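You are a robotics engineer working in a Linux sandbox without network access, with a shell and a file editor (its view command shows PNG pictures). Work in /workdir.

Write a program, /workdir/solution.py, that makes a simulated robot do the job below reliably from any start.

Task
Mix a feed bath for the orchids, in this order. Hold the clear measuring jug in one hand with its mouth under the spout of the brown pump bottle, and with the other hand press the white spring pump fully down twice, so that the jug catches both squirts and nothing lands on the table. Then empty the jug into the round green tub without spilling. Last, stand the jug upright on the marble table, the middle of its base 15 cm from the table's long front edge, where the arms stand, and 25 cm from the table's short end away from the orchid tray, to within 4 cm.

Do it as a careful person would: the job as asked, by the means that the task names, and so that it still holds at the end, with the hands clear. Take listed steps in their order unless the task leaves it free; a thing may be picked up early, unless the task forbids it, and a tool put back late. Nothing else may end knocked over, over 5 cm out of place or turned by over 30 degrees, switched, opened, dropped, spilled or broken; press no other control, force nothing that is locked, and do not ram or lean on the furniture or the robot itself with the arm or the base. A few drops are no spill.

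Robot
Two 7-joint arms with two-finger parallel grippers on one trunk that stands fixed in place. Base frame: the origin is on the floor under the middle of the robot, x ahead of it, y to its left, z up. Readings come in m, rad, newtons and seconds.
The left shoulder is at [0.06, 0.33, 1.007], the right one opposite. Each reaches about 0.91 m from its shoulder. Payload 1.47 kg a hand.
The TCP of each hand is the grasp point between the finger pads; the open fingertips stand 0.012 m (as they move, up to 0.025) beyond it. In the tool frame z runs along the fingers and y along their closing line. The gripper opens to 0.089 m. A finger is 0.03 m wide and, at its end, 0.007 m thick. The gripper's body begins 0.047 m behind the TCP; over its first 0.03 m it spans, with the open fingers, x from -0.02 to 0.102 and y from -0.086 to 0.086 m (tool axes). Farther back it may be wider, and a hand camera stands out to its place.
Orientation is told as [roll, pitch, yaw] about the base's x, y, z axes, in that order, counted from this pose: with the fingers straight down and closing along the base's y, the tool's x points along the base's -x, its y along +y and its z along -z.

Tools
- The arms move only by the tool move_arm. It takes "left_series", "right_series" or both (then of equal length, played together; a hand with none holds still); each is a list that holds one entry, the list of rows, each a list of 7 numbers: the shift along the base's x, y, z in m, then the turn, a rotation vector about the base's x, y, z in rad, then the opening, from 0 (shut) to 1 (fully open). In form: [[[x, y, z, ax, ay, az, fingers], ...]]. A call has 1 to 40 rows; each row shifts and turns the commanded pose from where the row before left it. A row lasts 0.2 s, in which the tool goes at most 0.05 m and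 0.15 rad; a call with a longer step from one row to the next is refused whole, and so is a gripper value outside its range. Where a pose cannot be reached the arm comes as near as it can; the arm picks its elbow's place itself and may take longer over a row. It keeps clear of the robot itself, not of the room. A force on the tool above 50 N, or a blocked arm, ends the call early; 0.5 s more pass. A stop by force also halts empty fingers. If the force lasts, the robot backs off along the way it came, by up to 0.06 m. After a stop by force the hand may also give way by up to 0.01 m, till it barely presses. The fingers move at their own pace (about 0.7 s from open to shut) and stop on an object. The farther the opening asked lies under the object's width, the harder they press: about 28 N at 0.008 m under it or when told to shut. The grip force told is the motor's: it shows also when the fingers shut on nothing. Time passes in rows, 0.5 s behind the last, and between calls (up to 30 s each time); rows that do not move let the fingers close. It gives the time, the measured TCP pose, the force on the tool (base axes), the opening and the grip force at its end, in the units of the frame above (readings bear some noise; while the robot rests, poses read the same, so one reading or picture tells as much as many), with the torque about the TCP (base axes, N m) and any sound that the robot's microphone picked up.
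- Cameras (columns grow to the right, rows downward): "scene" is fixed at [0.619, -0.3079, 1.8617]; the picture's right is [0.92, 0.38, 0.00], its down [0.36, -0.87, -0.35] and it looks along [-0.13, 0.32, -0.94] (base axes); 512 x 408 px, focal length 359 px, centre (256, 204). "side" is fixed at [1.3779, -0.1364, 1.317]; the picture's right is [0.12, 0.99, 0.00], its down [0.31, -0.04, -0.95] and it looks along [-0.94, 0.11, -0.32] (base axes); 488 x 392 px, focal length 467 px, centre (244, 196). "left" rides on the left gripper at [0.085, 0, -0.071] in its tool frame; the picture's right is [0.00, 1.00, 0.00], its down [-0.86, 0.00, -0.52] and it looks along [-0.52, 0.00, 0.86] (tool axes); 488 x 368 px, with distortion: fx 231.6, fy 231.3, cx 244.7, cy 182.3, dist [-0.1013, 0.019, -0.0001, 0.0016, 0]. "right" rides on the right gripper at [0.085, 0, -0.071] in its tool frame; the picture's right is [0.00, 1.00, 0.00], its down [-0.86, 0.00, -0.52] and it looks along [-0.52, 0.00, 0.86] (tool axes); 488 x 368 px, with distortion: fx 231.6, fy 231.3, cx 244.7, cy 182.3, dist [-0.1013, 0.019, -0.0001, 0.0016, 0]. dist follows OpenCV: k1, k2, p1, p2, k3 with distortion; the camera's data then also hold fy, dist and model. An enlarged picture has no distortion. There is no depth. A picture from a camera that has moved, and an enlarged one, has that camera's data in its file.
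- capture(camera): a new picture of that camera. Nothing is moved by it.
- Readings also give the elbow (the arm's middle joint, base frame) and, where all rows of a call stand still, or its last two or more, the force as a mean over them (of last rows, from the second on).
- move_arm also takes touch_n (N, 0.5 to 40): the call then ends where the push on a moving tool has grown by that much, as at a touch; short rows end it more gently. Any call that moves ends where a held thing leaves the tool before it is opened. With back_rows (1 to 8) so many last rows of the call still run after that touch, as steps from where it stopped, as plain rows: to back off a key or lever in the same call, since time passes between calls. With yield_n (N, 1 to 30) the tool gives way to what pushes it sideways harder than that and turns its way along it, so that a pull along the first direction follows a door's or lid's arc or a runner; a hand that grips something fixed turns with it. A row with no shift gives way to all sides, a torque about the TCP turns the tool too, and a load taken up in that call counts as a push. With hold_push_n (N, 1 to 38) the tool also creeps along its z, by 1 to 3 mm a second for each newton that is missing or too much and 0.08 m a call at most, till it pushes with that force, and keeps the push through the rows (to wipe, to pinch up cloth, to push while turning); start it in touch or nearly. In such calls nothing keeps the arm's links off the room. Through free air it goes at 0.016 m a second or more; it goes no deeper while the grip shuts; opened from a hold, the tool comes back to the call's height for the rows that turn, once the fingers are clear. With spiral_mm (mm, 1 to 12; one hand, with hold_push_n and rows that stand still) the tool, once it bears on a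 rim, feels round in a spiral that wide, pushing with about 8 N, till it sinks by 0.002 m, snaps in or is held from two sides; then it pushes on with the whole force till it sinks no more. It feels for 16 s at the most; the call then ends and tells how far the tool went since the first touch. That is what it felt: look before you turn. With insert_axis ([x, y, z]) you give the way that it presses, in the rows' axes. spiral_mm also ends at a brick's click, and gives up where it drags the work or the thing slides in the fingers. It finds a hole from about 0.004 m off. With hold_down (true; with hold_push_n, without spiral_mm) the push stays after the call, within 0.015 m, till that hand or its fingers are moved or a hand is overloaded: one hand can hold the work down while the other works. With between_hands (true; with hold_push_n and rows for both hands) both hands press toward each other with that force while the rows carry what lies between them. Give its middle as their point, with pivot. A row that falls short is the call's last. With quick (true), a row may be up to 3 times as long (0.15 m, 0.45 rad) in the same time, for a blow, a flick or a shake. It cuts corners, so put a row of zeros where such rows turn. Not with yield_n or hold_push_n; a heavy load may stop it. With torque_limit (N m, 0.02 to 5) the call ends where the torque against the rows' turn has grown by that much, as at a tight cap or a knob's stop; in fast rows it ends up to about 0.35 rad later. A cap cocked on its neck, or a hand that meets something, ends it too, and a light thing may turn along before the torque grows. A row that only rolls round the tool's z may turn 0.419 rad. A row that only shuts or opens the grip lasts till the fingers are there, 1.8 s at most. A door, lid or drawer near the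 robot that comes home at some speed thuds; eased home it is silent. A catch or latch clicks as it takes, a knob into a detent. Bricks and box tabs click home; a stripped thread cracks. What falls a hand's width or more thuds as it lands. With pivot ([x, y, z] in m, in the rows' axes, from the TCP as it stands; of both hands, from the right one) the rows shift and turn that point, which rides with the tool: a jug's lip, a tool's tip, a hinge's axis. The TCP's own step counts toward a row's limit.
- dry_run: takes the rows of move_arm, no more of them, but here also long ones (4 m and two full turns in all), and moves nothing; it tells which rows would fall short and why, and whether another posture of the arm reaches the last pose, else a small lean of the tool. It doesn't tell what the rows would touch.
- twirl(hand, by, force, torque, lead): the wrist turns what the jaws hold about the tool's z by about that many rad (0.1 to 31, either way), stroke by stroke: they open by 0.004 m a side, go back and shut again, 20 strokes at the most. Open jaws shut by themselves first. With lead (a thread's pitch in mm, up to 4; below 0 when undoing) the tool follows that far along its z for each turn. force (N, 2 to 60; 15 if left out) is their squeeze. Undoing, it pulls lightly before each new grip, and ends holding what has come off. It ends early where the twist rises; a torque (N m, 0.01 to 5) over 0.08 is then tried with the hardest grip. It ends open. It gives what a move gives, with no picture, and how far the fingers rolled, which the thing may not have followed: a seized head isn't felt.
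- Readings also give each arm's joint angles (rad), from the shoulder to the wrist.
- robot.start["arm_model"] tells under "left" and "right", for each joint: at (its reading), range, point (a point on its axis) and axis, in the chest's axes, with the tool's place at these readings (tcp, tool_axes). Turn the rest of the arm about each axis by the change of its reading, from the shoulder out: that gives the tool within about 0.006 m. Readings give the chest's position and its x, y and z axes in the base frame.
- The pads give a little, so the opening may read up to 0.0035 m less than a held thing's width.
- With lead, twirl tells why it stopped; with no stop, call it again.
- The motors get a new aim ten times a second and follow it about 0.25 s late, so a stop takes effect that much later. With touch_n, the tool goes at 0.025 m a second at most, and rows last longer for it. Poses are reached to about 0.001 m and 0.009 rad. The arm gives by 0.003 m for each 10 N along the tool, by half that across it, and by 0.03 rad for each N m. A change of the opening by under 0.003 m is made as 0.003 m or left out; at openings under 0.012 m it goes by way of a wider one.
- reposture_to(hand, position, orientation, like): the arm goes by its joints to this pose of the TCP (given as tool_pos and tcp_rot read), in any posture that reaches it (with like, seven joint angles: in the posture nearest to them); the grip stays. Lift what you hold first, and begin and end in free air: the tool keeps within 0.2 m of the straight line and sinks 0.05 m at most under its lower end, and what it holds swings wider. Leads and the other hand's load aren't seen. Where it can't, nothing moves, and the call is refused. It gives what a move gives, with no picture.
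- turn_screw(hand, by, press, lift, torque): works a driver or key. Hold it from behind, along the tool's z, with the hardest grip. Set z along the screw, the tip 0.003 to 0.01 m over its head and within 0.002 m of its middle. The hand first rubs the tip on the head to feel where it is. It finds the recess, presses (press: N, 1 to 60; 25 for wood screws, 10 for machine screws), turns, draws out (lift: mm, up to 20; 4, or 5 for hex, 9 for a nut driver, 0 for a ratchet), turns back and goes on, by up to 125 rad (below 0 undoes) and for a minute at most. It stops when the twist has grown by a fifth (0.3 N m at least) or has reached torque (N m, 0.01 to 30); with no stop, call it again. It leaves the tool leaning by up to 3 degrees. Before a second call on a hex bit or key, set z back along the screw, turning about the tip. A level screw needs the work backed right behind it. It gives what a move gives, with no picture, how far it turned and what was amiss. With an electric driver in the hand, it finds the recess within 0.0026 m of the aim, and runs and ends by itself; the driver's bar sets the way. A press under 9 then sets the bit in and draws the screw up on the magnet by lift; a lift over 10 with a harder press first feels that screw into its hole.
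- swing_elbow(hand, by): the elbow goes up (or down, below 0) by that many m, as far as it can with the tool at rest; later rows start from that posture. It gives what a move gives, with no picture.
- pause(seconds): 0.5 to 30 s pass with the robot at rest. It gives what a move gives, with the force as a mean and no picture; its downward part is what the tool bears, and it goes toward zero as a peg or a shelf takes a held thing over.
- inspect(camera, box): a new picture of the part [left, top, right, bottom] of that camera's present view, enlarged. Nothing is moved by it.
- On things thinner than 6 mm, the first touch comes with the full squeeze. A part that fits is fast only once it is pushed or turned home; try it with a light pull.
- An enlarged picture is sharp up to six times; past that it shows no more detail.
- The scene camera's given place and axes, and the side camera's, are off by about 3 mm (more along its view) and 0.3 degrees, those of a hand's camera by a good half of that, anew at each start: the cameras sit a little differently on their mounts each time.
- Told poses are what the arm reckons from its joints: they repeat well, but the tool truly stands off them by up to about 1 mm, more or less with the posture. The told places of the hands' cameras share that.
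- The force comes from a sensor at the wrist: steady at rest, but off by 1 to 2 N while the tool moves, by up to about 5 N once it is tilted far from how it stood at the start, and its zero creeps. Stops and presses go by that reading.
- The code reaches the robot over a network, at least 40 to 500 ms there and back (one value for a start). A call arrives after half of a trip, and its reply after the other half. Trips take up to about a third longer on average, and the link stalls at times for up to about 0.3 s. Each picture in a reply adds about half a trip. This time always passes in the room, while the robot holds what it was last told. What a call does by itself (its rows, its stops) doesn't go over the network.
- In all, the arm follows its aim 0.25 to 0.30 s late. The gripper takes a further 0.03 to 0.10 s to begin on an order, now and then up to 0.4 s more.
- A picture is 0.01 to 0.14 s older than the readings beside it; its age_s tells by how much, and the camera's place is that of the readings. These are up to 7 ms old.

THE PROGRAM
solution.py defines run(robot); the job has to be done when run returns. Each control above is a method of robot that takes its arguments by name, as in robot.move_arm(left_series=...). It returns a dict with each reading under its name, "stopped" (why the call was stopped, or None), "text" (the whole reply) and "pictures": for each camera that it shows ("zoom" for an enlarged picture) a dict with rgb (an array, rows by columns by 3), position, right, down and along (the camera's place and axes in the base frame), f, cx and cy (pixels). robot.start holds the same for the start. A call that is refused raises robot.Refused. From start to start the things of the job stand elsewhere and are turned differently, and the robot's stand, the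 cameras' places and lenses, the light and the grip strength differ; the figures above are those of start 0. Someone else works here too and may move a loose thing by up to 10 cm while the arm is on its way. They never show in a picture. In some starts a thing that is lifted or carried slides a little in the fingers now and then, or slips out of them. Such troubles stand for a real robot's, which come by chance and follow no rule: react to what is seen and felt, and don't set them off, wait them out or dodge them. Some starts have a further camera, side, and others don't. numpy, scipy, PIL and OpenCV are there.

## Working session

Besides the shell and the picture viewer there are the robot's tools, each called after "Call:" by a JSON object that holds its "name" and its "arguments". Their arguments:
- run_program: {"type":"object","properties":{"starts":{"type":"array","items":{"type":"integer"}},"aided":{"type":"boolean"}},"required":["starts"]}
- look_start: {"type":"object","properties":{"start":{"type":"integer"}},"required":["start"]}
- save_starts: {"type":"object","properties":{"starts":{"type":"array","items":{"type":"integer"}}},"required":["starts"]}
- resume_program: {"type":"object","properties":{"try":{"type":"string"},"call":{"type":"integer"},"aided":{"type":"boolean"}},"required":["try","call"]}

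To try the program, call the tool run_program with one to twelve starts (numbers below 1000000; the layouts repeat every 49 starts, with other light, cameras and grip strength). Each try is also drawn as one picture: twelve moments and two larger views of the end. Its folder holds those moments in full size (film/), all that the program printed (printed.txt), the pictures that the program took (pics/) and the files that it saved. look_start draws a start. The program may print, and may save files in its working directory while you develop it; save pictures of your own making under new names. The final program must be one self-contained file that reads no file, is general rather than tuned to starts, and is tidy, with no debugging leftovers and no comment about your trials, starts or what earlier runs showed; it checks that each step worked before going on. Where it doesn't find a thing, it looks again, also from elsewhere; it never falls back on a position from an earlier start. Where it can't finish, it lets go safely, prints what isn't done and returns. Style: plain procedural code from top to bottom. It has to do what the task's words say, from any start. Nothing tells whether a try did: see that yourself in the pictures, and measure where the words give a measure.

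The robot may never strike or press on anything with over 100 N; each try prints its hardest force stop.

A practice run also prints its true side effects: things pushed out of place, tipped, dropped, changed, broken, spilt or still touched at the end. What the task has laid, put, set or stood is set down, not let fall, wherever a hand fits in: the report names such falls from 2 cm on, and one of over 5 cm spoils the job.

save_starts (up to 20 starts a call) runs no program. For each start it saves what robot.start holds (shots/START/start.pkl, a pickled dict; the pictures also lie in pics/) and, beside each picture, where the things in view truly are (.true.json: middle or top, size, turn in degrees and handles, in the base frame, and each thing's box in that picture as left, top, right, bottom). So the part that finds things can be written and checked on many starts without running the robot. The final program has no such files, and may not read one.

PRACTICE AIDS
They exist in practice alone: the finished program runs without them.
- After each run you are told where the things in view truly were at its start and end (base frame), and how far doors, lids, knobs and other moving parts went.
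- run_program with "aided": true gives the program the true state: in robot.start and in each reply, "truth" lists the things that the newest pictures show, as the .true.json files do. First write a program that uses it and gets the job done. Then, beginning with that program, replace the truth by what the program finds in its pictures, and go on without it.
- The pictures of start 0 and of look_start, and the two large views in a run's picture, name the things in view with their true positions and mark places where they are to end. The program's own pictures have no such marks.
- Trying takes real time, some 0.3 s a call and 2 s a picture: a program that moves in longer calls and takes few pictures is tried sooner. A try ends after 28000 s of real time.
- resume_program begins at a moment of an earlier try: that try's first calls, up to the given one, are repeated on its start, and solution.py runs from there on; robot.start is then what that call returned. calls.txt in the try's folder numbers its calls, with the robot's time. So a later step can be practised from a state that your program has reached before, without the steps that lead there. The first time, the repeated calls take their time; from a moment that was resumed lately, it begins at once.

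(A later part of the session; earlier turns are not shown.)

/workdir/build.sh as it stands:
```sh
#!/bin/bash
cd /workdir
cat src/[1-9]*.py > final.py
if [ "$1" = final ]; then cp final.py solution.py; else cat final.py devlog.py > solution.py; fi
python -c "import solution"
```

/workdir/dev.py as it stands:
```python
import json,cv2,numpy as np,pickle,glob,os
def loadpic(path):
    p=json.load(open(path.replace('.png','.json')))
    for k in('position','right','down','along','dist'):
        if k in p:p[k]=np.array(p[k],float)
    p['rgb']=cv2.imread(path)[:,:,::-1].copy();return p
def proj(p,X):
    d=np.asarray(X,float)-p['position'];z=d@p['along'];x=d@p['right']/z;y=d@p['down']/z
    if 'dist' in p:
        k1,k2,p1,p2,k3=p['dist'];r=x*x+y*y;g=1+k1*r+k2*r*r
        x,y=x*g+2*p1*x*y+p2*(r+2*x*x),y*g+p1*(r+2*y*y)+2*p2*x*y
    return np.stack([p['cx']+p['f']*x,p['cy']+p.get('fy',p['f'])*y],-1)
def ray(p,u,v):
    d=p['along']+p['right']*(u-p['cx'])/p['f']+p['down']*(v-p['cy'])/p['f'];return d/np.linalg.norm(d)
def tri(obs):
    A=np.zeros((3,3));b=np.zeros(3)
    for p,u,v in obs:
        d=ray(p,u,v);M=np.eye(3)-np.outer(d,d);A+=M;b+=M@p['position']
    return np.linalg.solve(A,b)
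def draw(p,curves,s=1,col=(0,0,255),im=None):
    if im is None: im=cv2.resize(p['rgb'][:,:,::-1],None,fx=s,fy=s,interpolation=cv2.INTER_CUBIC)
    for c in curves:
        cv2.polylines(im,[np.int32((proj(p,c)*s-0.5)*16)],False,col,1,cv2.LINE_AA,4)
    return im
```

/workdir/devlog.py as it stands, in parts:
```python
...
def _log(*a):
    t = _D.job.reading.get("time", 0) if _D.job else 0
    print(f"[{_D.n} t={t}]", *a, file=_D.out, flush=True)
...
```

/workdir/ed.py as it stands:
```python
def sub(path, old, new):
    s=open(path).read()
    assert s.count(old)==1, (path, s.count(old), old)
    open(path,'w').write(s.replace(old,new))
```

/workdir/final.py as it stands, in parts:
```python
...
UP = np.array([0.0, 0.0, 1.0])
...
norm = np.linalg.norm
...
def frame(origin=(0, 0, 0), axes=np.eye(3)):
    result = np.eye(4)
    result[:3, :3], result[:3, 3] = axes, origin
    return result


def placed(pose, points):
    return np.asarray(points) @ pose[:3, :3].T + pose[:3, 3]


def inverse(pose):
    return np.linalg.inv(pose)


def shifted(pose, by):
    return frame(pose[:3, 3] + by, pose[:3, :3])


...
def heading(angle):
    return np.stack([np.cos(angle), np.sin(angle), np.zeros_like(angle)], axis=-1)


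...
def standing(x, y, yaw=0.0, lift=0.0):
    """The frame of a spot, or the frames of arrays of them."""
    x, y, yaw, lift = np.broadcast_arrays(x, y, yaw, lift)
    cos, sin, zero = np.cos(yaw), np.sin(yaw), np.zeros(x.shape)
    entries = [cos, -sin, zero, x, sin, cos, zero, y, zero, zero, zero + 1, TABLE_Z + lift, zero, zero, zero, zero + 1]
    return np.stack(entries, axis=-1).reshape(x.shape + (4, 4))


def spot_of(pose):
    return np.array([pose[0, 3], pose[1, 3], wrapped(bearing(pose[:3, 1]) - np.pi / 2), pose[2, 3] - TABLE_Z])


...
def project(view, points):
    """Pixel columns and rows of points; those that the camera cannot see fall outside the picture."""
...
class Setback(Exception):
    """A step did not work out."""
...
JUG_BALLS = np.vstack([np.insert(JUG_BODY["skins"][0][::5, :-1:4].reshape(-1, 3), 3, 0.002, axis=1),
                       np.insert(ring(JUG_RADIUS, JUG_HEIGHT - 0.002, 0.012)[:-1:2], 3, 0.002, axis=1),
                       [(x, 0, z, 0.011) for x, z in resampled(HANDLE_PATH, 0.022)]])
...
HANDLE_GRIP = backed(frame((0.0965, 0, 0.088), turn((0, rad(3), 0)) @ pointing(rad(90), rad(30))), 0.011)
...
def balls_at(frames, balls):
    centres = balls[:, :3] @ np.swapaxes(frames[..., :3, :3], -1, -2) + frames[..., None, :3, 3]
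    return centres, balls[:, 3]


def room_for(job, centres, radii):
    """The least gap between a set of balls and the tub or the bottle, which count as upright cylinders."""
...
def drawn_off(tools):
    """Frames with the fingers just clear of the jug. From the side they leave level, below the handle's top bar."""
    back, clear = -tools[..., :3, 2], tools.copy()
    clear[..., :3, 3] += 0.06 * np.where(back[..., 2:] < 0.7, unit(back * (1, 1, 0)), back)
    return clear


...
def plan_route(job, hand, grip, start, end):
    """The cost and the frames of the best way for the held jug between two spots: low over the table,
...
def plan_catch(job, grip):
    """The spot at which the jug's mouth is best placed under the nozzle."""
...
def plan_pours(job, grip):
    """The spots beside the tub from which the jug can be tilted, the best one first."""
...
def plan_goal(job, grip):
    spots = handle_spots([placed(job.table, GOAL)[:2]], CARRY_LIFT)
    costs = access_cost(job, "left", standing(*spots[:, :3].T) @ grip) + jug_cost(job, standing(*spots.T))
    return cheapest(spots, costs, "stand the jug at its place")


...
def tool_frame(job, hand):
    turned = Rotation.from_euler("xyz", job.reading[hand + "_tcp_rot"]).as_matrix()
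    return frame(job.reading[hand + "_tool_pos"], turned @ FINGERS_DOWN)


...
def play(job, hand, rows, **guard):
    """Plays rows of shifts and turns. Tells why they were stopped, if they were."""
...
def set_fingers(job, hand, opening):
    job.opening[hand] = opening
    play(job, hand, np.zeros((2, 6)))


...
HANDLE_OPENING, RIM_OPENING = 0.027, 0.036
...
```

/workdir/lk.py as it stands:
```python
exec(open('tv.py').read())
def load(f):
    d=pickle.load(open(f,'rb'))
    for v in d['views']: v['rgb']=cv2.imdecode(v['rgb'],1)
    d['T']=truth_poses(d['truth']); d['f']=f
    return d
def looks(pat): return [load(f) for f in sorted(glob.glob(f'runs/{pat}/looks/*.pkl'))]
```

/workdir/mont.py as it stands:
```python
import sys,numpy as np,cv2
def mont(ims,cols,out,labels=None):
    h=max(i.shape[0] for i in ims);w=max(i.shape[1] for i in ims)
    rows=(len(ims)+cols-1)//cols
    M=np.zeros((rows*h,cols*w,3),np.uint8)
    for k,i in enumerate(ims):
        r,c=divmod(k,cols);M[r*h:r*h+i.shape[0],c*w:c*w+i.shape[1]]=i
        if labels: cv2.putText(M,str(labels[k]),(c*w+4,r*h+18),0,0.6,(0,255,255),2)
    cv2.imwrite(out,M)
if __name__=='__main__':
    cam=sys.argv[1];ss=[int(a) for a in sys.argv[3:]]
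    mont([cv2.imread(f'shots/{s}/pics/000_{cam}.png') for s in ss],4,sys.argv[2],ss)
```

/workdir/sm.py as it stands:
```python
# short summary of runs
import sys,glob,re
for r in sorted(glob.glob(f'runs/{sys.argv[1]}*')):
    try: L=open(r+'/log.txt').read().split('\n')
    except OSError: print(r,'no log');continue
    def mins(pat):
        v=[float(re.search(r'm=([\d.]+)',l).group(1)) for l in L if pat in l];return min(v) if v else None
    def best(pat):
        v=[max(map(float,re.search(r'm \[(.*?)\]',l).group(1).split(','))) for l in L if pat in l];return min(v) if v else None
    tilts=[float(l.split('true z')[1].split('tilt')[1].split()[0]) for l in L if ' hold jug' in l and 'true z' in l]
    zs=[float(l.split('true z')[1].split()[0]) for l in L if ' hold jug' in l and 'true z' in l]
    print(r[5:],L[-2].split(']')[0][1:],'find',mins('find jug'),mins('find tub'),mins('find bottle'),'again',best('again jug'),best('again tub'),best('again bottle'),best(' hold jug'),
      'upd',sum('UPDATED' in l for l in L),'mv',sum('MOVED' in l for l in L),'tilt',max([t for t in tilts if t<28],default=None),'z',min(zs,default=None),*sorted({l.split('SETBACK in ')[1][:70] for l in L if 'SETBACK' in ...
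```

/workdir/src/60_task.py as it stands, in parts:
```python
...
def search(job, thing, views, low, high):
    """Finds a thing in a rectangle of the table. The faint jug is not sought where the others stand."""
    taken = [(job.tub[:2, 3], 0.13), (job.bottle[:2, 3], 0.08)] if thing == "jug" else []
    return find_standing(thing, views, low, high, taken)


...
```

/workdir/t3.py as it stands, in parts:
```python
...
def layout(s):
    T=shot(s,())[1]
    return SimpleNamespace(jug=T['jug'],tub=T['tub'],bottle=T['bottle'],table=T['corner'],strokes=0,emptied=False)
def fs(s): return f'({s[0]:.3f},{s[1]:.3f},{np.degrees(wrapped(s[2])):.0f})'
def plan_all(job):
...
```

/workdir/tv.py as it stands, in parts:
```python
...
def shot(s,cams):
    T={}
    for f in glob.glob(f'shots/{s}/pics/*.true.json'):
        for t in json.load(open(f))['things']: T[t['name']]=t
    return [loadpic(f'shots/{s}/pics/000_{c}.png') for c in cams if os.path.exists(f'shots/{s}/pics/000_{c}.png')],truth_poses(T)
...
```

```bash
cd /workdir; cp final.py good_019.py; python - <<'E'
exec(open('tv.py').read())
import pickle
for s in (41,42,43,44,46,47,1,2):
    T=shot(s,())[1];st=pickle.load(open(f'shots/{s}/start.pkl','rb'));print(s,spot_of(T['jug']),spot_of(T['tub'])[:2],st['left_tool_pos'])
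E
cat > devtrouble.py <<'E'


# ================= injected faults (development only)
_TUBS = {}
_S = SimpleNamespace(name=None, done=set())
def _once(tag):
    if _S.name != tag or tag in _S.done: return False
    _S.done.add(tag); _log("INJECT", tag); print("INJECT", tag); return True
def _before(name, hook):
    f = globals()[name]
    def g(job, *a, **k):
        hook(job, *a, **k); return f(job, *a, **k)
    globals()[name] = g
def _pick(job):
    if _S.name is None:
        _S.name = min(_TUBS, key=lambda n: norm(np.array(_TUBS[n]) - job.tub[:2, 3]))
_before("handle_cost", _pick)
def _h_take(job, hand, grip, opening):
    if grip is HANDLE_GRIP and _once("jug_early"): job.jug = shifted(job.jug, (0.03, -0.07, 0))
_before("take", _h_take)
def _h_force(job, hand, *a):
    if hand == "left" and job.holder is None and job.opening["left"] == HANDLE_OPENING and _once("jug_late"):
        job.jug = job.jug @ frame((0.035, 0, 0))
_before("upward_force", _h_force)
def _h_empty(job):
    if _once("tub"): job.tub = shifted(job.tub, (0.02, 0.09, 0))
_before("empty_jug", _h_empty)
def _h_pour(job, yaw):
    if _once("tub_late"): job.tub = shifted(job.tub, 0.04 * heading(yaw))
    if _once("slip_out"):
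        set_fingers(job, "left", 0.022)
        play(job, "left", [np.r_[drawn_off(tool_frame(job, "left"))[:3, 3] - tool_frame(job, "left")[:3, 3], 0, 0, 0] / 6] * 6)
        set_fingers(job, "left", 0)
_before("pour", _h_pour)
def _h_spout(job):
    if _once("bottle"): job.bottle = shifted(job.bottle, (0.04, 0.07, 0))
    if job.strokes == 1 and _once("slip"):
        set_fingers(job, "left", 0.018); set_fingers(job, "left", 0)
_before("hold_under_spout", _h_spout)
def _h_press(job):
    if _once("bottle_late"): job.bottle = shifted(job.bottle, (0.03, -0.03, 0))
_before("press_pump", _h_press)
E
```

```text
41 [ 0.556 -0.348 -1.414  0.   ] [0.511 0.152] [0.3182, 0.0298, 1.1466]
42 [ 0.64  -0.228 -2.967  0.   ] [0.619 0.298] [0.3699, 0.128, 1.2504]
43 [ 0.566 -0.195  0.227  0.   ] [0.595 0.491] [0.3703, 0.1264, 1.2316]
44 [ 0.579 -0.332 -1.449  0.   ] [0.537 0.182] [0.3848, 0.0729, 1.1926]
46 [ 0.524 -0.131  2.635  0.   ] [0.551 0.341] [0.3712, 0.1252, 1.2165]
47 [ 0.571 -0.2   -2.775  0.   ] [0.597 0.457] [0.3117, 0.075, 1.2709]
1 [ 0.536 -0.023 -1.292  0.   ] [0.576 0.241] [0.3647, 0.144, 1.188]
2 [ 0.455 -0.196  2.025  0.   ] [0.503 0.297] [0.3779, 0.103, 1.2221]
```

```bash
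cd /workdir; python - <<'E'
from ed import sub
sub('devtrouble.py','_TUBS = {}','_TUBS = {"jug_early": (0.511, 0.152), "jug_late": (0.619, 0.298), "tub": (0.595, 0.491), "tub_late": (0.537, 0.182), "bottle": (0.551, 0.341), "bottle_late": (0.597, 0.457), "slip": (0.576, 0.241), "slip_out": (0.503, 0.297)}')
s=open('devtrouble.py').read()
a=s.index('        play(job, "left", [np.r_[drawn_off');b=s.index('_before("pour"')
open('devtrouble.py','w').write(s[:a]+'        raise Setback("injected slip")\n'+s[b:])
E
cat final.py devlog.py devtrouble.py > solution.py; python -c "import solution"
```

```text
(no output)
```

Call:
{"name": "run_program", "arguments": {"starts": [90,91,92,93,95,96,50,51], "aided": true}}

```text
start 90: the program ran to its end; ended at 256 s after 161 calls; force stops 0; side effects: none; picture: runs/020_start90/film.png
truly, at the start (base frame, m): measuring jug middle [0.558, -0.363, 0.852], turned -81.0 degrees; feed pump middle [0.615, -0.15, 0.974], slid to -0.0 (shut 0.0, open 0.013); soaking tub middle [0.511, 0.152, 0.831], turned -12.0 degrees; marble table front strip top [0.515, 0.04, 0.78], turned -90.0 degrees
truly, at the end (base frame, m): measuring jug middle [0.518, -0.356, 0.852], turned -169.0 degrees; feed pump middle [0.615, -0.15, 0.974], slid to -0.0 (shut 0.0, open 0.013); soaking tub middle [0.511, 0.152, 0.831], turned -12.0 degrees; marble table front strip top [0.515, 0.04, 0.78], turned -90.0 degrees; orchid feed bottle middle [0.63, -0.15, 0.861], turned -90.0 degrees
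truly, parts that move: feed pump slides from 0 (shut) to 13 (open) mm: -0 at the start, -0 to 13 on the way, -0 at the end; kitchen scale tare button slides from 0 (shut) to 2 (open) mm: -0 at the start, -0 to -0 on the way, -0 at the end; plant mister trigger turns from 0 (shut) to 20 (open) degrees: -0 at the start, -0 to -0 on the way, -0 at the end; long orchid leaf turns from -60 (shut) to 70 (open) degrees: -0 at the start, -0 to -0 on the way, -0 at the end
INJECT jug_early
Setback: the jug has been moved.
Done: both squirts are caught, the jug is emptied into the tub and stands at its place.

start 91: the program ran to its end; ended at 232 s after 148 calls; force stops 0; side effects: none; picture: runs/020_start91/film.png
truly, at the start (base frame, m): measuring jug middle [0.625, -0.23, 0.852], turned -170.0 degrees; feed pump middle [0.715, -0.05, 0.974], slid to -0.0 (shut 0.0, open 0.013); soaking tub middle [0.619, 0.298, 0.831], turned 153.0 degrees; marble table front strip top [0.615, 0.14, 0.78], turned -90.0 degrees
truly, at the end (base frame, m): measuring jug middle [0.613, -0.26, 0.852], turned -159.0 degrees; feed pump middle [0.715, -0.05, 0.974], slid to -0.0 (shut 0.0, open 0.013); soaking tub middle [0.619, 0.298, 0.831], turned 153.0 degrees; marble table front strip top [0.615, 0.14, 0.78], turned -90.0 degrees
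truly, parts that move: feed pump slides from 0 (shut) to 13 (open) mm: -0 at the start, -0 to 13 on the way, -0 at the end; kitchen scale tare button slides from 0 (shut) to 2 (open) mm: -0 at the start, -0 to -0 on the way, -0 at the end; light meter key slides from 0 (shut) to 2 (open) mm: -0 at the start, -0 to -0 on the way, -0 at the end; plant mister trigger turns from 0 (shut) to 20 (open) degrees: -0 at the start, -0 to -0 on the way, -0 at the end; long orchid leaf turns from -60 (shut) to 70 (open) degrees: -0 at the start, -0 to -0 on the way, -0 at the end; long orchid leaf turns from -60 (shut) to 70 (open) degrees: 0 at the start, 0 to 0 on the way, 0 at the end; long orchid leaf turns from -60 (shut) to 70 (open) degrees: 0 at the start, 0 to 0 on the way, 0 at the end
INJECT jug_late
Setback: the hand does not bear the jug.
Done: both squirts are caught, the jug is emptied into the tub and stands at its place.

start 92: the program ran to its end; ended at 255 s after 151 calls; force stops 0; side effects: none; picture: runs/020_start92/film.png
truly, at the start (base frame, m): measuring jug middle [0.581, -0.192, 0.852], turned 13.0 degrees; feed pump middle [0.715, -0.05, 0.974], slid to -0.0 (shut 0.0, open 0.013); soaking tub middle [0.595, 0.491, 0.831], turned 40.0 degrees; marble table front strip top [0.615, 0.14, 0.78], turned -90.0 degrees
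truly, at the end (base frame, m): measuring jug middle [0.612, -0.26, 0.852], turned -156.0 degrees; feed pump middle [0.715, -0.05, 0.974], slid to -0.0 (shut 0.0, open 0.013); soaking tub middle [0.595, 0.491, 0.831], turned 40.0 degrees; marble table front strip top [0.615, 0.14, 0.78], turned -90.0 degrees
truly, parts that move: feed pump slides from 0 (shut) to 13 (open) mm: -0 at the start, -0 to 13 on the way, -0 at the end; kitchen scale tare button slides from 0 (shut) to 2 (open) mm: -0 at the start, -0 to -0 on the way, -0 at the end; light meter key slides from 0 (shut) to 2 (open) mm: -0 at the start, -0 to -0 on the way, -0 at the end; plant mister trigger turns from 0 (shut) to 20 (open) degrees: -0 at the start, -0 to -0 on the way, -0 at the end; long orchid leaf turns from -60 (shut) to 70 (open) degrees: -0 at the start, -0 to -0 on the way, -0 at the end; long orchid leaf turns from -60 (shut) to 70 (open) degrees: 0 at the start, 0 to 0 on the way, 0 at the end; long orchid leaf turns from -60 (shut) to 70 (open) degrees: 0 at the start, 0 to 0 on the way, 0 at the end; long orchid leaf turns from -60 (shut) to 70 (open) degrees: 0 at the start, 0 to 0 on the way, 0 at the end
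INJECT tub
Done: both squirts are caught, the jug is emptied into the tub and stands at its place.

start 93: the program ran to its end; ended at 315 s after 163 calls; force stops 0; side effects: none; picture: runs/020_start93/film.png
truly, at the start (base frame, m): measuring jug middle [0.581, -0.347, 0.852], turned -83.0 degrees; feed pump middle [0.665, -0.1, 0.974], slid to -0.0 (shut 0.0, open 0.013); soaking tub middle [0.537, 0.182, 0.831], turned 105.0 degrees; marble table front strip top [0.565, 0.09, 0.78], turned -90.0 degrees
truly, at the end (base frame, m): measuring jug middle [0.566, -0.319, 0.852], turned -161.0 degrees; feed pump middle [0.665, -0.1, 0.974], slid to -0.0 (shut 0.0, open 0.013); soaking tub middle [0.537, 0.182, 0.831], turned 105.0 degrees; marble table front strip top [0.565, 0.09, 0.78], turned -90.0 degrees
truly, parts that move: feed pump slides from 0 (shut) to 13 (open) mm: -0 at the start, -0 to 13 on the way, -0 at the end; kitchen scale tare button slides from 0 (shut) to 2 (open) mm: -0 at the start, -0 to -0 on the way, -0 at the end; light meter key slides from 0 (shut) to 2 (open) mm: -0 at the start, -0 to -0 on the way, -0 at the end; plant mister trigger turns from 0 (shut) to 20 (open) degrees: -0 at the start, -0 to -0 on the way, -0 at the end
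INJECT tub_late
Done: both squirts are caught, the jug is emptied into the tub and stands at its place.

start 95: the program ran to its end; ended at 241 s after 149 calls; force stops 0; side effects: none; picture: runs/020_start95/film.png
truly, at the start (base frame, m): measuring jug middle [0.511, -0.124, 0.852], turned 151.0 degrees; feed pump middle [0.665, -0.1, 0.974], slid to -0.0 (shut 0.0, open 0.013); soaking tub middle [0.551, 0.341, 0.831], turned -89.0 degrees; marble table front strip top [0.565, 0.09, 0.78], turned -90.0 degrees
truly, at the end (base frame, m): measuring jug middle [0.564, -0.31, 0.852], turned -162.0 degrees; feed pump middle [0.665, -0.1, 0.974], slid to -0.0 (shut 0.0, open 0.013); soaking tub middle [0.551, 0.341, 0.831], turned -89.0 degrees; marble table front strip top [0.565, 0.09, 0.78], turned -90.0 degrees
truly, parts that move: feed pump slides from 0 (shut) to 13 (open) mm: -0 at the start, -0 to 13 on the way, -0 at the end; kitchen scale tare button slides from 0 (shut) to 2 (open) mm: -0 at the start, -0 to -0 on the way, -0 at the end; plant mister trigger turns from 0 (shut) to 20 (open) degrees: -0 at the start, -0 to -0 on the way, -0 at the end; light meter key slides from 0 (shut) to 2 (open) mm: -0 at the start, -0 to -0 on the way, -0 at the end; long orchid leaf turns from -60 (shut) to 70 (open) degrees: -0 at the start, -0 to -0 on the way, -0 at the end; long orchid leaf turns from -60 (shut) to 70 (open) degrees: -0 at the start, -0 to -0 on the way, -0 at the end; long orchid leaf turns from -60 (shut) to 70 (open) degrees: 0 at the start, 0 to 0 on the way, 0 at the end; long orchid leaf turns from -60 (shut) to 70 (open) degrees: 0 at the start, 0 to 0 on the way, 0 at the end
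INJECT bottle
Done: both squirts are caught, the jug is emptied into the tub and stands at its place.

start 96: the program ran to its end; ended at 254 s after 162 calls; force stops 0; side effects: none; picture: runs/020_start96/film.png
truly, at the start (base frame, m): measuring jug middle [0.557, -0.205, 0.852], turned -159.0 degrees; feed pump middle [0.665, -0.05, 0.974], slid to -0.0 (shut 0.0, open 0.013); soaking tub middle [0.597, 0.457, 0.831], turned 178.0 degrees; marble table front strip top [0.565, 0.14, 0.78], turned -90.0 degrees
truly, at the end (base frame, m): measuring jug middle [0.566, -0.265, 0.852], turned -157.0 degrees; feed pump middle [0.665, -0.05, 0.974], slid to -0.0 (shut 0.0, open 0.013); soaking tub middle [0.597, 0.457, 0.831], turned 178.0 degrees; marble table front strip top [0.565, 0.14, 0.78], turned -90.0 degrees
truly, parts that move: feed pump slides from 0 (shut) to 13 (open) mm: -0 at the start, -0 to 13 on the way, -0 at the end; kitchen scale tare button slides from 0 (shut) to 2 (open) mm: -0 at the start, -0 to -0 on the way, -0 at the end; light meter key slides from 0 (shut) to 2 (open) mm: -0 at the start, -0 to -0 on the way, -0 at the end; plant mister trigger turns from 0 (shut) to 20 (open) degrees: -0 at the start, -0 to -0 on the way, -0 at the end; long orchid leaf turns from -60 (shut) to 70 (open) degrees: -0 at the start, -0 to -0 on the way, -0 at the end; long orchid leaf turns from -60 (shut) to 70 (open) degrees: -0 at the start, -0 to -0 on the way, -0 at the end; long orchid leaf turns from -60 (shut) to 70 (open) degrees: 0 at the start, 0 to 0 on the way, 0 at the end; long orchid leaf turns from -60 (shut) to 70 (open) degrees: 0 at the start, 0 to 0 on the way, 0 at the end
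INJECT bottle_late
Setback: the bottle has been moved.
Done: both squirts are caught, the jug is emptied into the tub and stands at its place.

start 50: the program ran to its end; ended at 248 s after 155 calls; force stops 0; side effects: none; picture: runs/020_start50/film.png
truly, at the start (base frame, m): measuring jug middle [0.54, -0.037, 0.852], turned -74.0 degrees; feed pump middle [0.665, -0.1, 0.974], slid to -0.0 (shut 0.0, open 0.013); soaking tub middle [0.576, 0.241, 0.831], turned -95.0 degrees; marble table front strip top [0.565, 0.09, 0.78], turned -90.0 degrees
truly, at the end (base frame, m): measuring jug middle [0.569, -0.313, 0.852], turned -159.0 degrees; feed pump middle [0.665, -0.1, 0.974], slid to -0.0 (shut 0.0, open 0.013); soaking tub middle [0.576, 0.241, 0.831], turned -95.0 degrees; marble table front strip top [0.565, 0.09, 0.78], turned -90.0 degrees
truly, parts that move: feed pump slides from 0 (shut) to 13 (open) mm: -0 at the start, -0 to 13 on the way, -0 at the end; plant mister trigger turns from 0 (shut) to 20 (open) degrees: -0 at the start, -0 to -0 on the way, -0 at the end; light meter key slides from 0 (shut) to 2 (open) mm: -0 at the start, -0 to -0 on the way, -0 at the end; long orchid leaf turns from -60 (shut) to 70 (open) degrees: -0 at the start, -0 to -0 on the way, -0 at the end; long orchid leaf turns from -60 (shut) to 70 (open) degrees: 0 at the start, 0 to 0 on the way, 0 at the end; long orchid leaf turns from -60 (shut) to 70 (open) degrees: 0 at the start, 0 to 0 on the way, 0 at the end; kitchen scale tare button slides from 0 (shut) to 2 (open) mm: -0 at the start, -0 to -0 on the way, -0 at the end
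INJECT slip
Done: both squirts are caught, the jug is emptied into the tub and stands at its place.

start 51: the program ran to its end; ended at 311 s after 195 calls; force stops 0; side effects: none; picture: runs/020_start51/film.png
truly, at the start (base frame, m): measuring jug middle [0.448, -0.183, 0.852], turned 116.0 degrees; feed pump middle [0.615, -0.05, 0.974], slid to -0.0 (shut 0.0, open 0.013); soaking tub middle [0.503, 0.297, 0.831], turned 7.0 degrees; marble table front strip top [0.515, 0.14, 0.78], turned -90.0 degrees
truly, at the end (base frame, m): measuring jug middle [0.515, -0.259, 0.852], turned -162.0 degrees; feed pump middle [0.615, -0.05, 0.974], slid to -0.0 (shut 0.0, open 0.013); soaking tub middle [0.503, 0.297, 0.831], turned 7.0 degrees; marble table front strip top [0.515, 0.14, 0.78], turned -90.0 degrees
truly, parts that move: feed pump slides from 0 (shut) to 13 (open) mm: -0 at the start, -0 to 13 on the way, -0 at the end; kitchen scale tare button slides from 0 (shut) to 2 (open) mm: -0 at the start, -0 to -0 on the way, -0 at the end; plant mister trigger turns from 0 (shut) to 20 (open) degrees: -0 at the start, -0 to -0 on the way, -0 at the end; light meter key slides from 0 (shut) to 2 (open) mm: -0 at the start, -0 to -0 on the way, -0 at the end; long orchid leaf turns from -60 (shut) to 70 (open) degrees: -0 at the start, -0 to -0 on the way, -0 at the end
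INJECT slip_out
Setback: injected slip.
Done: both squirts are caught, the jug is emptied into the tub and stands at its place.
```

```bash
cd /workdir; python sm.py 020 | cut -c1-230; ./build.sh
```

```text
020_start50 155 t=247.4 find 0.56 0.84 0.62 again 0.61 0.76 0.83 0.51 upd 3 mv 0 tilt 1.0 z 1.0
020_start51 195 t=310.1 find 0.68 0.71 0.71 again 0.59 0.68 0.84 0.57 upd 1 mv 0 tilt 1.0 z 14.0 empty_jug injected slip
020_start90 161 t=255.7 find 0.41 0.89 0.62 again 0.55 0.71 0.82 0.6 upd 1 mv 1 tilt 4.0 z 11.0 take the jug has been moved
020_start91 148 t=232.0 find 0.69 0.86 0.65 again 0.65 0.7 0.82 0.58 upd 4 mv 0 tilt 9.0 z 10.0 take the hand does not bear the jug
020_start92 151 t=254.3 find 0.74 0.88 0.64 again 0.72 0.76 0.82 0.62 upd 1 mv 1 tilt 1.0 z 14.0
020_start93 163 t=313.2 find 0.6 0.89 0.71 again 0.63 0.5 0.82 0.63 upd 0 mv 1 tilt 1.0 z 14.0
020_start95 149 t=240.5 find 0.64 0.9 0.65 again 0.67 0.66 0.83 0.67 upd 1 mv 1 tilt 2.0 z 14.0
020_start96 162 t=253.4 find 0.61 0.87 0.62 again 0.62 0.53 0.65 0.62 upd 2 mv 1 tilt 1.0 z 13.0 press_pump the bottle has been moved
```

```bash
cd /workdir; grep -E "find jug" runs/020_start90/log.txt | cut -c1-140
cat > c16.py <<'E'
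exec(open('lk.py').read())
ims=[];names=[]
def crop(v,p,r):
    u,w=project(v,np.array([p]));u,w=int(u[0]),int(w[0]);im=cv2.copyMakeBorder(v['rgb'][:,:,::-1],r,r,r,r,0)
    return cv2.resize(im[w:w+2*r,u:u+2*r],(330,330),interpolation=cv2.INTER_CUBIC)
for r in ('019_start82','019_start86','019_start61'):
    L=looks(r);H=[d for d in L if d['holder']=='left'];c=[d for d in H if len(d['views'])>2][0];k=H.index(c) if False else [i for i,d in enumerate(H) if d is c][0]
    b=H[k-2];e=L[-1]
    ims+=[crop(b['views'][1],b['T']['jug'][:3,3]+0.07*UP,60),crop(e['views'][1],e['T']['jug'][:3,3]+0.05*UP,55),crop(L[0]['views'][0],e['T']['tub'][:3,3]+0.05*UP,65),crop(e['views'][0],e['T']['tub'][:3,3]+0.05*UP,65)]
    names+=['after 1 press','jug at end','tub before','tub at end']
mont(ims,4,'v/z.png',names)
E
python c16.py
cat > t4.py <<'E'
exec(open('t3.py').read().split("if __name__")[0])
rng=np.random.default_rng(int(sys.argv[1]));n=bad=0
while n<int(sys.argv[2]):
    s=rng.integers(49);job=layout(s);what=rng.choice(['jug','jug','tub'])
    d=rng.uniform(0.04,0.1)*heading(rng.uniform(0,7));setattr(job,what,shifted(getattr(job,what),d))
    if placed(inverse(job.table),job.jug[:3,3])[0]<0.055 or placed(inverse(job.table),job.tub[:3,3])[0]<0.085: continue
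    if room_for(job,*balls_at(job.jug,JUG_BALLS))<0.008 or norm((job.tub-job.bottle)[:2,3])<0.155: continue
    n+=1;desc=f"{s} {what} J{fs(spot_of(job.jug))} T{(job.tub-job.bottle)[:2,3].round(3)} Jb{(job.jug-job.bottle)[:2,3].round(3)}"
    try:
        o=plan_all(job)
        if 'r=inf' in o or o.count('h=inf')>1 or 'HIGH' in o: print(desc,'INF' if 'r=inf' in o or o.count('h=inf')>1 else 'HIGH',flush=True)
    except Setback as e: print(desc,'FAIL',str(e)[26:],flush=True)
E
(OMP_NUM_THREADS=1 python t4.py 1 110 > a.out & OMP_NUM_THREADS=1 python t4.py 2 110 > b.out; wait); cat a.out b.out
```

```text
[7 t=10.3]   find jug (0.555,-0.348,-81,z-0,tilt0) err(-0,0,-0) true z0 tilt0.0 m=0.61 [0.58, 0.56]
[39 t=59.3]   find jug (0.551,-0.327,-153,z0,tilt0) err(0,1,1) true z0 tilt0.0 m=0.63 [0.55, 0.58]
[44 t=68.6]   find jug (0.552,-0.328,-154,z-0,tilt0) err(2,-1,-0) true z0 tilt0.0 m=0.41 [0.25, 0.55]
[51 t=79.0]   find jug (0.551,-0.327,-153,z0,tilt0) err(0,1,1) true z0 tilt0.0 m=0.62 [0.56, 0.57]
[161 t=255.7]   find jug (0.532,-0.353,-168,z-0,tilt0) err(-1,-0,1) true z0 tilt0.0 m=0.59 [0.46, 0.54]
13 tub J(0.544,-0.254,33) T[-0.111  0.112] Jb[-0.186 -0.154] FAIL to hold the jug under the spout
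```

View /workdir/v/z.png

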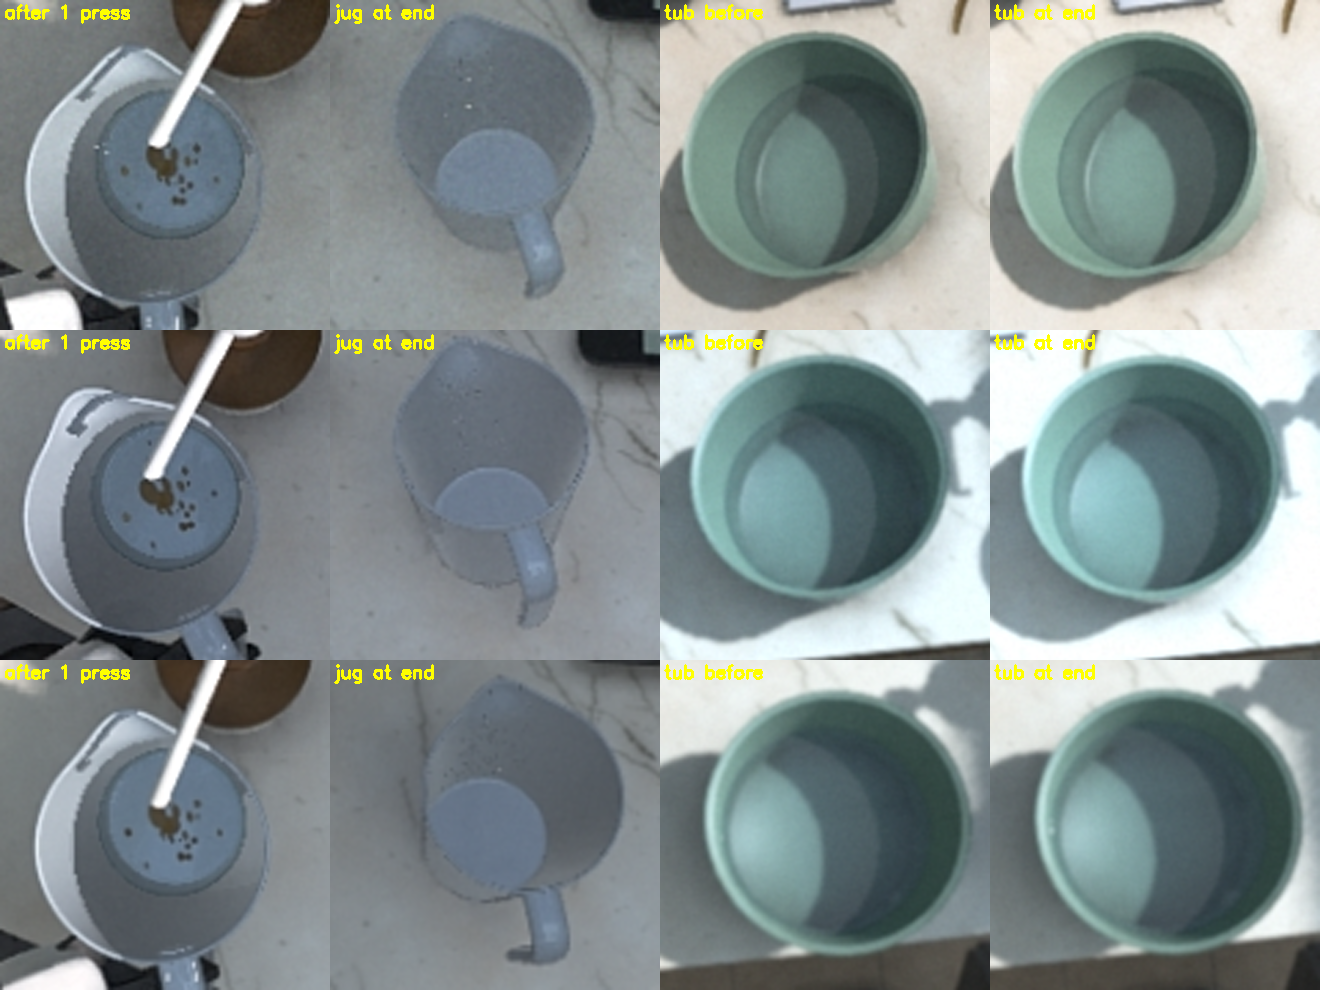

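```bash
cd /workdir; cat > t5.py <<'E'
exec(open('t3.py').read().split("if __name__")[0])
rng=np.random.default_rng(int(sys.argv[1]))
for s in map(int,sys.argv[2:]):
    bad={};N=30
    for k in range(N):
        job=layout(s)
        job.tub=shifted(job.tub,np.r_[rng.normal(size=2)*0.004,0]);b=spot_of(job.bottle)[:3]+rng.normal(size=3)*(0.003,0.002,0.02);job.bottle=standing(*b)
        G=shifted(HANDLE_GRIP,(rng.normal()*0.002,rng.normal()*0.005,rng.uniform(0,0.018)))
        try:
            c=plan_catch(job,G);p=plan_pours(job,G)[0];g=plan_goal(job,G);r=np.r_[0.56,-0.25,-2.6,0.018]
            for n,a,e in(('r0',r,c),('r1',c,p),('r2',p,g)):
                cost,w=plan_route(job,'left',G,a,e)
                if not np.isfinite(cost): bad[n]=bad.get(n,0)+1
                elif w[:,2,3].max()>0.81: bad[n+'high']=bad.get(n+'high',0)+1
        except Setback as e: bad[str(e)[26:]]=bad.get(str(e)[26:],0)+1
    print(s,bad,flush=True)
E
(OMP_NUM_THREADS=1 python t5.py 1 13 45 0 43 48 8 > a.out & OMP_NUM_THREADS=1 python t5.py 2 23 7 12 34 24 6 > b.out; wait); cat a.out b.out; grep -E "^13 " t3.out
```

```text
13 {}
45 {}
0 {}
43 {}
48 {}
8 {}
23 {}
7 {}
12 {}
34 {}
24 {}
6 {}
13 J(0.544,-0.254,33) h=inf TURN r at135 lean4 a=0.00 ->(0.560,-0.240,-149) r=0.0 z=0.02 h=0.00 catch(0.624,-0.116,-118) r=1.4 off=26 gap=5 pour(0.528,-0.150,-101) r=1.5 goal(0.630,-0.310,-158) r=1.1  3.0s
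```

```bash
cd /workdir; ./build.sh final; wc -l solution.py; awk 'length>120{print FILENAME": "FNR": "$0}' src/*.py; python -m pyflakes solution.py 2>&1 | head -5; python - <<'E'
import re,ast
s=open('solution.py').read();t=ast.parse(s)
names=[n.name for n in t.body if isinstance(n,(ast.FunctionDef,ast.ClassDef))]+[x.id for n in t.body if isinstance(n,ast.Assign) for tg in n.targets for x in ast.walk(tg) if isinstance(x,ast.Name)]
print([n for n in names if len(re.findall(r'\b'+n+r'\b',s))<2])
E
sed -n '/^def press_pump/,$p' solution.py
```

```text
1013 solution.py
src/40_plan.py: 59:     return np.stack([sense * bearing(reach), np.pi / 2 - upper, 0 * span, upper - fore, 0 * span, bend, sense * roll], -1)
src/40_plan.py: 235:                   + norm(spots[:, :2] - start[:2], axis=1) + norm(spots[:, :2] - next_spot(job, HANDLE_GRIP)[:2], axis=1))
python3.13: No module named pyflakes
['run']
def press_pump(job):
    """Presses the pump down until it gives no more, and lets it rise again."""
    press = pressing(job)
    move(job, "right", [shifted(press, 0.045 * UP)])
    expect(job, "bottle")
    set_fingers(job, "right", 0)
    move(job, "right", [shifted(press, 0.012 * UP)], step=0.012)
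    free = upward_force(job, "right")
    touched = play(job, "right", [(0, 0, -0.0015, 0, 0, 0)] * 15, touch_n=3)
    top = tool_frame(job, "right")[2, 3]
    if not touched or abs(top - press[2, 3]) > 0.008:
        raise Setback("the fingers have not met the pump's head")
    down = np.r_[-UP - 0.1 * unit(press[:3, 2] * (1, 1, 0)), 0, 0, 0]
    ordered, travel = 0.0, 0.0
    for depth in [2 * PUMP_STROKE + 0.002] + [0.004] * 5:
        play(job, "right", [down * depth / 8] * 8)
        force = upward_force(job, "right") - free
        gain = top - tool_frame(job, "right")[2, 3] - travel
        ordered, travel = ordered + depth, travel + gain
        if gain < 0.001 or force > 35 or travel > PUMP_STROKE + 0.006:
            break
    fully_down = force > 10 and PUMP_STROKE - 0.005 < travel < PUMP_STROKE + 0.006
    job.strokes += int(fully_down)
    play(job, "right", [-down * (ordered + 0.02) / 8] * 8)
    move(job, "right", [shifted(press, 0.045 * UP), hover_over("right", backed(press, STAND_OFF))], step=0.02)
    order(job, "pause", seconds=2)
    if not fully_down:
        raise Setback("the pump has not gone fully down")


def tub_has_moved(job):
    views = look(job, "left", "right", "scene", "side")
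    check_hold(job, views[:2])
    tub = find_again(job, "tub", views)
    moved = apart(tub, job.tub)[0] > 0.018
    if moved:
        job.tub = tub
    return moved


def reachable_pour(job):
    for spot in plan_pours(job, job.grip)[:10]:
        cost, jugs = plan_route(job, "left", job.grip, spot_of(held_jug(job)), spot)
        jugs = np.vstack([jugs[2::3], pouring(job, spot[2])])
        if np.isfinite(cost) and within_reach(job, "left", jugs @ job.grip):
            return spot
    raise Setback("the arm cannot tilt the jug over the tub")


def jug_tilt(job):
    return np.degrees(np.arccos(min(held_jug(job)[2, 2], 1)))


def pour(job, yaw):
    """Tilts the jug part way, looks once more, pours slowly and feels that nothing more runs out.
    Whatever happens, the jug is righted the way it was tilted."""
    jugs = pouring(job, yaw)
    try:
        move(job, "left", jugs[TILTS <= 40] @ job.grip, step=0.02, turn_step=0.06)
        if not tub_has_moved(job):
            move(job, "left", jugs[TILTS >= 40] @ job.grip, step=0.02, turn_step=0.025)
            first, _, last = (upward_force(job, "left", 1.5) for _ in range(3))
            job.emptied = jug_tilt(job) > 100 and job.reading["left_width"] > 0.005 and last - first < 0.2
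    finally:
        move(job, "left", jugs[TILTS <= jug_tilt(job)][::-1] @ job.grip, step=0.02, turn_step=0.07)


def empty_jug(job):
    """Takes the jug to the tub, which the right hand watches, and empties it there."""
    post = np.array([0.36, -0.3, 1.27])
    set_fingers(job, "right", FULL_OPENING)
    swing(job, "right", frame(post, pointing(bearing(job.tub[:3, 3] - post) - rad(15), rad(25))))
    tub_has_moved(job)
    for _ in range(4):
        spot = reachable_pour(job)
        carry(job, spot)
        if not tub_has_moved(job):
            pour(job, spot[2])
        if job.emptied:
            return
    raise Setback("the jug has not been emptied")


def stand_at_goal(job):
    swing(job, "right", ASIDE["right"])
    for height in (JUG_HEIGHT, 0.0):
        check_hold(job, look(job, "left", "right"), height)
        carry(job, plan_goal(job, job.grip))
    stand_jug(job)


def run(robot):
    job = SimpleNamespace(robot=robot, reading=robot.start, opening=dict.fromkeys(SHOULDER, FULL_OPENING),
                          holder=None, strokes=0, emptied=False)
    just_turned = False
    for _ in range(14):
        try:
            let_go(job)
            survey(job)
            if job.emptied and norm(job.jug[:3, 3] - placed(job.table, GOAL)) < 0.02:
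                print("Done: both squirts are caught, the jug is emptied into the tub and stands at its place.")
                return
            if handle_cost(job) > (5 if just_turned else 0.7):
                turn_jug(job)
                just_turned = True
                continue
            just_turned = False
            take(job, "left", HANDLE_GRIP, HANDLE_OPENING)
            while job.strokes < 2:
                hold_under_spout(job)
                press_pump(job)
            if not job.emptied:
                empty_jug(job)
            stand_at_goal(job)
        except Setback as setback:
            print(f"Setback: {setback}.")
    try:
        let_go(job)
    except Setback as setback:
        print(f"Setback: {setback}.")
    if job.strokes < 2:
        print(f"Not done: the pump is pressed {job.strokes} of 2 times.")
    if not job.emptied:
        print("Not done: the jug is not emptied into the tub.")
    print("Not done: the jug is not seen to stand at its place.")
```

```bash
cd /workdir; cat > c17.py <<'E'
import glob,re,numpy as np
R=[];W=[];S=[]
for f in sorted(glob.glob('runs/01[789]*/log.txt')+glob.glob('runs/020*/log.txt')):
    L=open(f).read().split('\n')
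    for i,l in enumerate(L):
        if l.endswith('press_pump'):
            F=[];Z=[]
            for m in L[i+1:]:
                if 'pause [' in m or 'SETBACK' in m: break
                if 'force right' in m: F.append(float(m.split(',')[-1][:-1]));Z.append(z)
                if ' move r ' in m:
                    z=float(re.search(r'move r \[.*?, .*?, (.*?)\]',m).group(1))
                    if 'touch' in m: top=z
            if len(F)>1: R.append((len(F)-1,F[-1]-F[0],(top-Z[-1])*1e3,(Z[-2]-Z[-1])*1e3))
        if re.search(r'\] pour ',l):
            W+=[float(re.search(r' w ([\d.]+)',m).group(1)) for m in L[i+1:i+14] if ' move l ' in m]
            F=[float(m.split(',')[-1][:-1]) for m in L[i+1:i+16] if 'force left' in m]
            if len(F)>=3: S.append(F[2]-F[0])
R=np.array(R);print(len(R),'steps,force,travel,last gain\n',R.min(0).round(1),R.mean(0).round(1),R.max(0).round(1));print('width',min(W),max(W),'weight change',np.round([min(S),max(S)],2),len(S))
E
python c17.py
```

```text
Traceback (most recent call last):
  File "/workdir/c17.py", line 14, in <module>
    if len(F)>1: R.append((len(F)-1,F[-1]-F[0],(top-Z[-1])*1e3,(Z[-2]-Z[-1])*1e3))
                                                ^^^
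NameError: name 'top' is not defined
```

```bash
cd /workdir; grep -m1 -A14 press_pump runs/019_start82/log.txt | grep " move r " | sed 's/ q \[.*\] F/ F/; s/ T .* w / w /' | cut -c1-150 | tail -5; sed -i "s/if 'touch' in m: top=z/if len(F)==1 and top is None: top=z/; s/F=\[\];Z=\[\]/F=[];Z=[];top=None/" c17.py; python c17.py
```

```text
[76 t=133.5]   move r [0.6821, -0.0492, 1.0116] F [-0.4, 0.3, 2.9] w 0.0 19.9 stopped in row 13 (right hand): the force on the tool changed by as much
[77 t=136.0]   move r [0.6815, -0.0496, 1.0002] F [-0.9, 0.7, 18.4] w 0.0 20.3
[79 t=139.7]   move r [0.6815, -0.0496, 1.0002] F [-3.0, -0.4, 22.5] w 0.0 20.3
[81 t=143.6]   move r [0.6842, -0.0487, 1.0302] F [0.0, 0.2, 0.3] w 0.0 21.4
[82 t=145.8]   move r [0.6494, -0.0677, 1.1001] F [-0.3, 0.6, 0.3] w 0.0 21.5
84 steps,force,travel,last gain
 [ 2.  19.4 10.8  0. ] [ 2.  22.1 11.3  0. ] [ 2.  25.  11.7  0.1]
width 0.0095 0.0101 weight change [-0.08  0.1 ] 30
```

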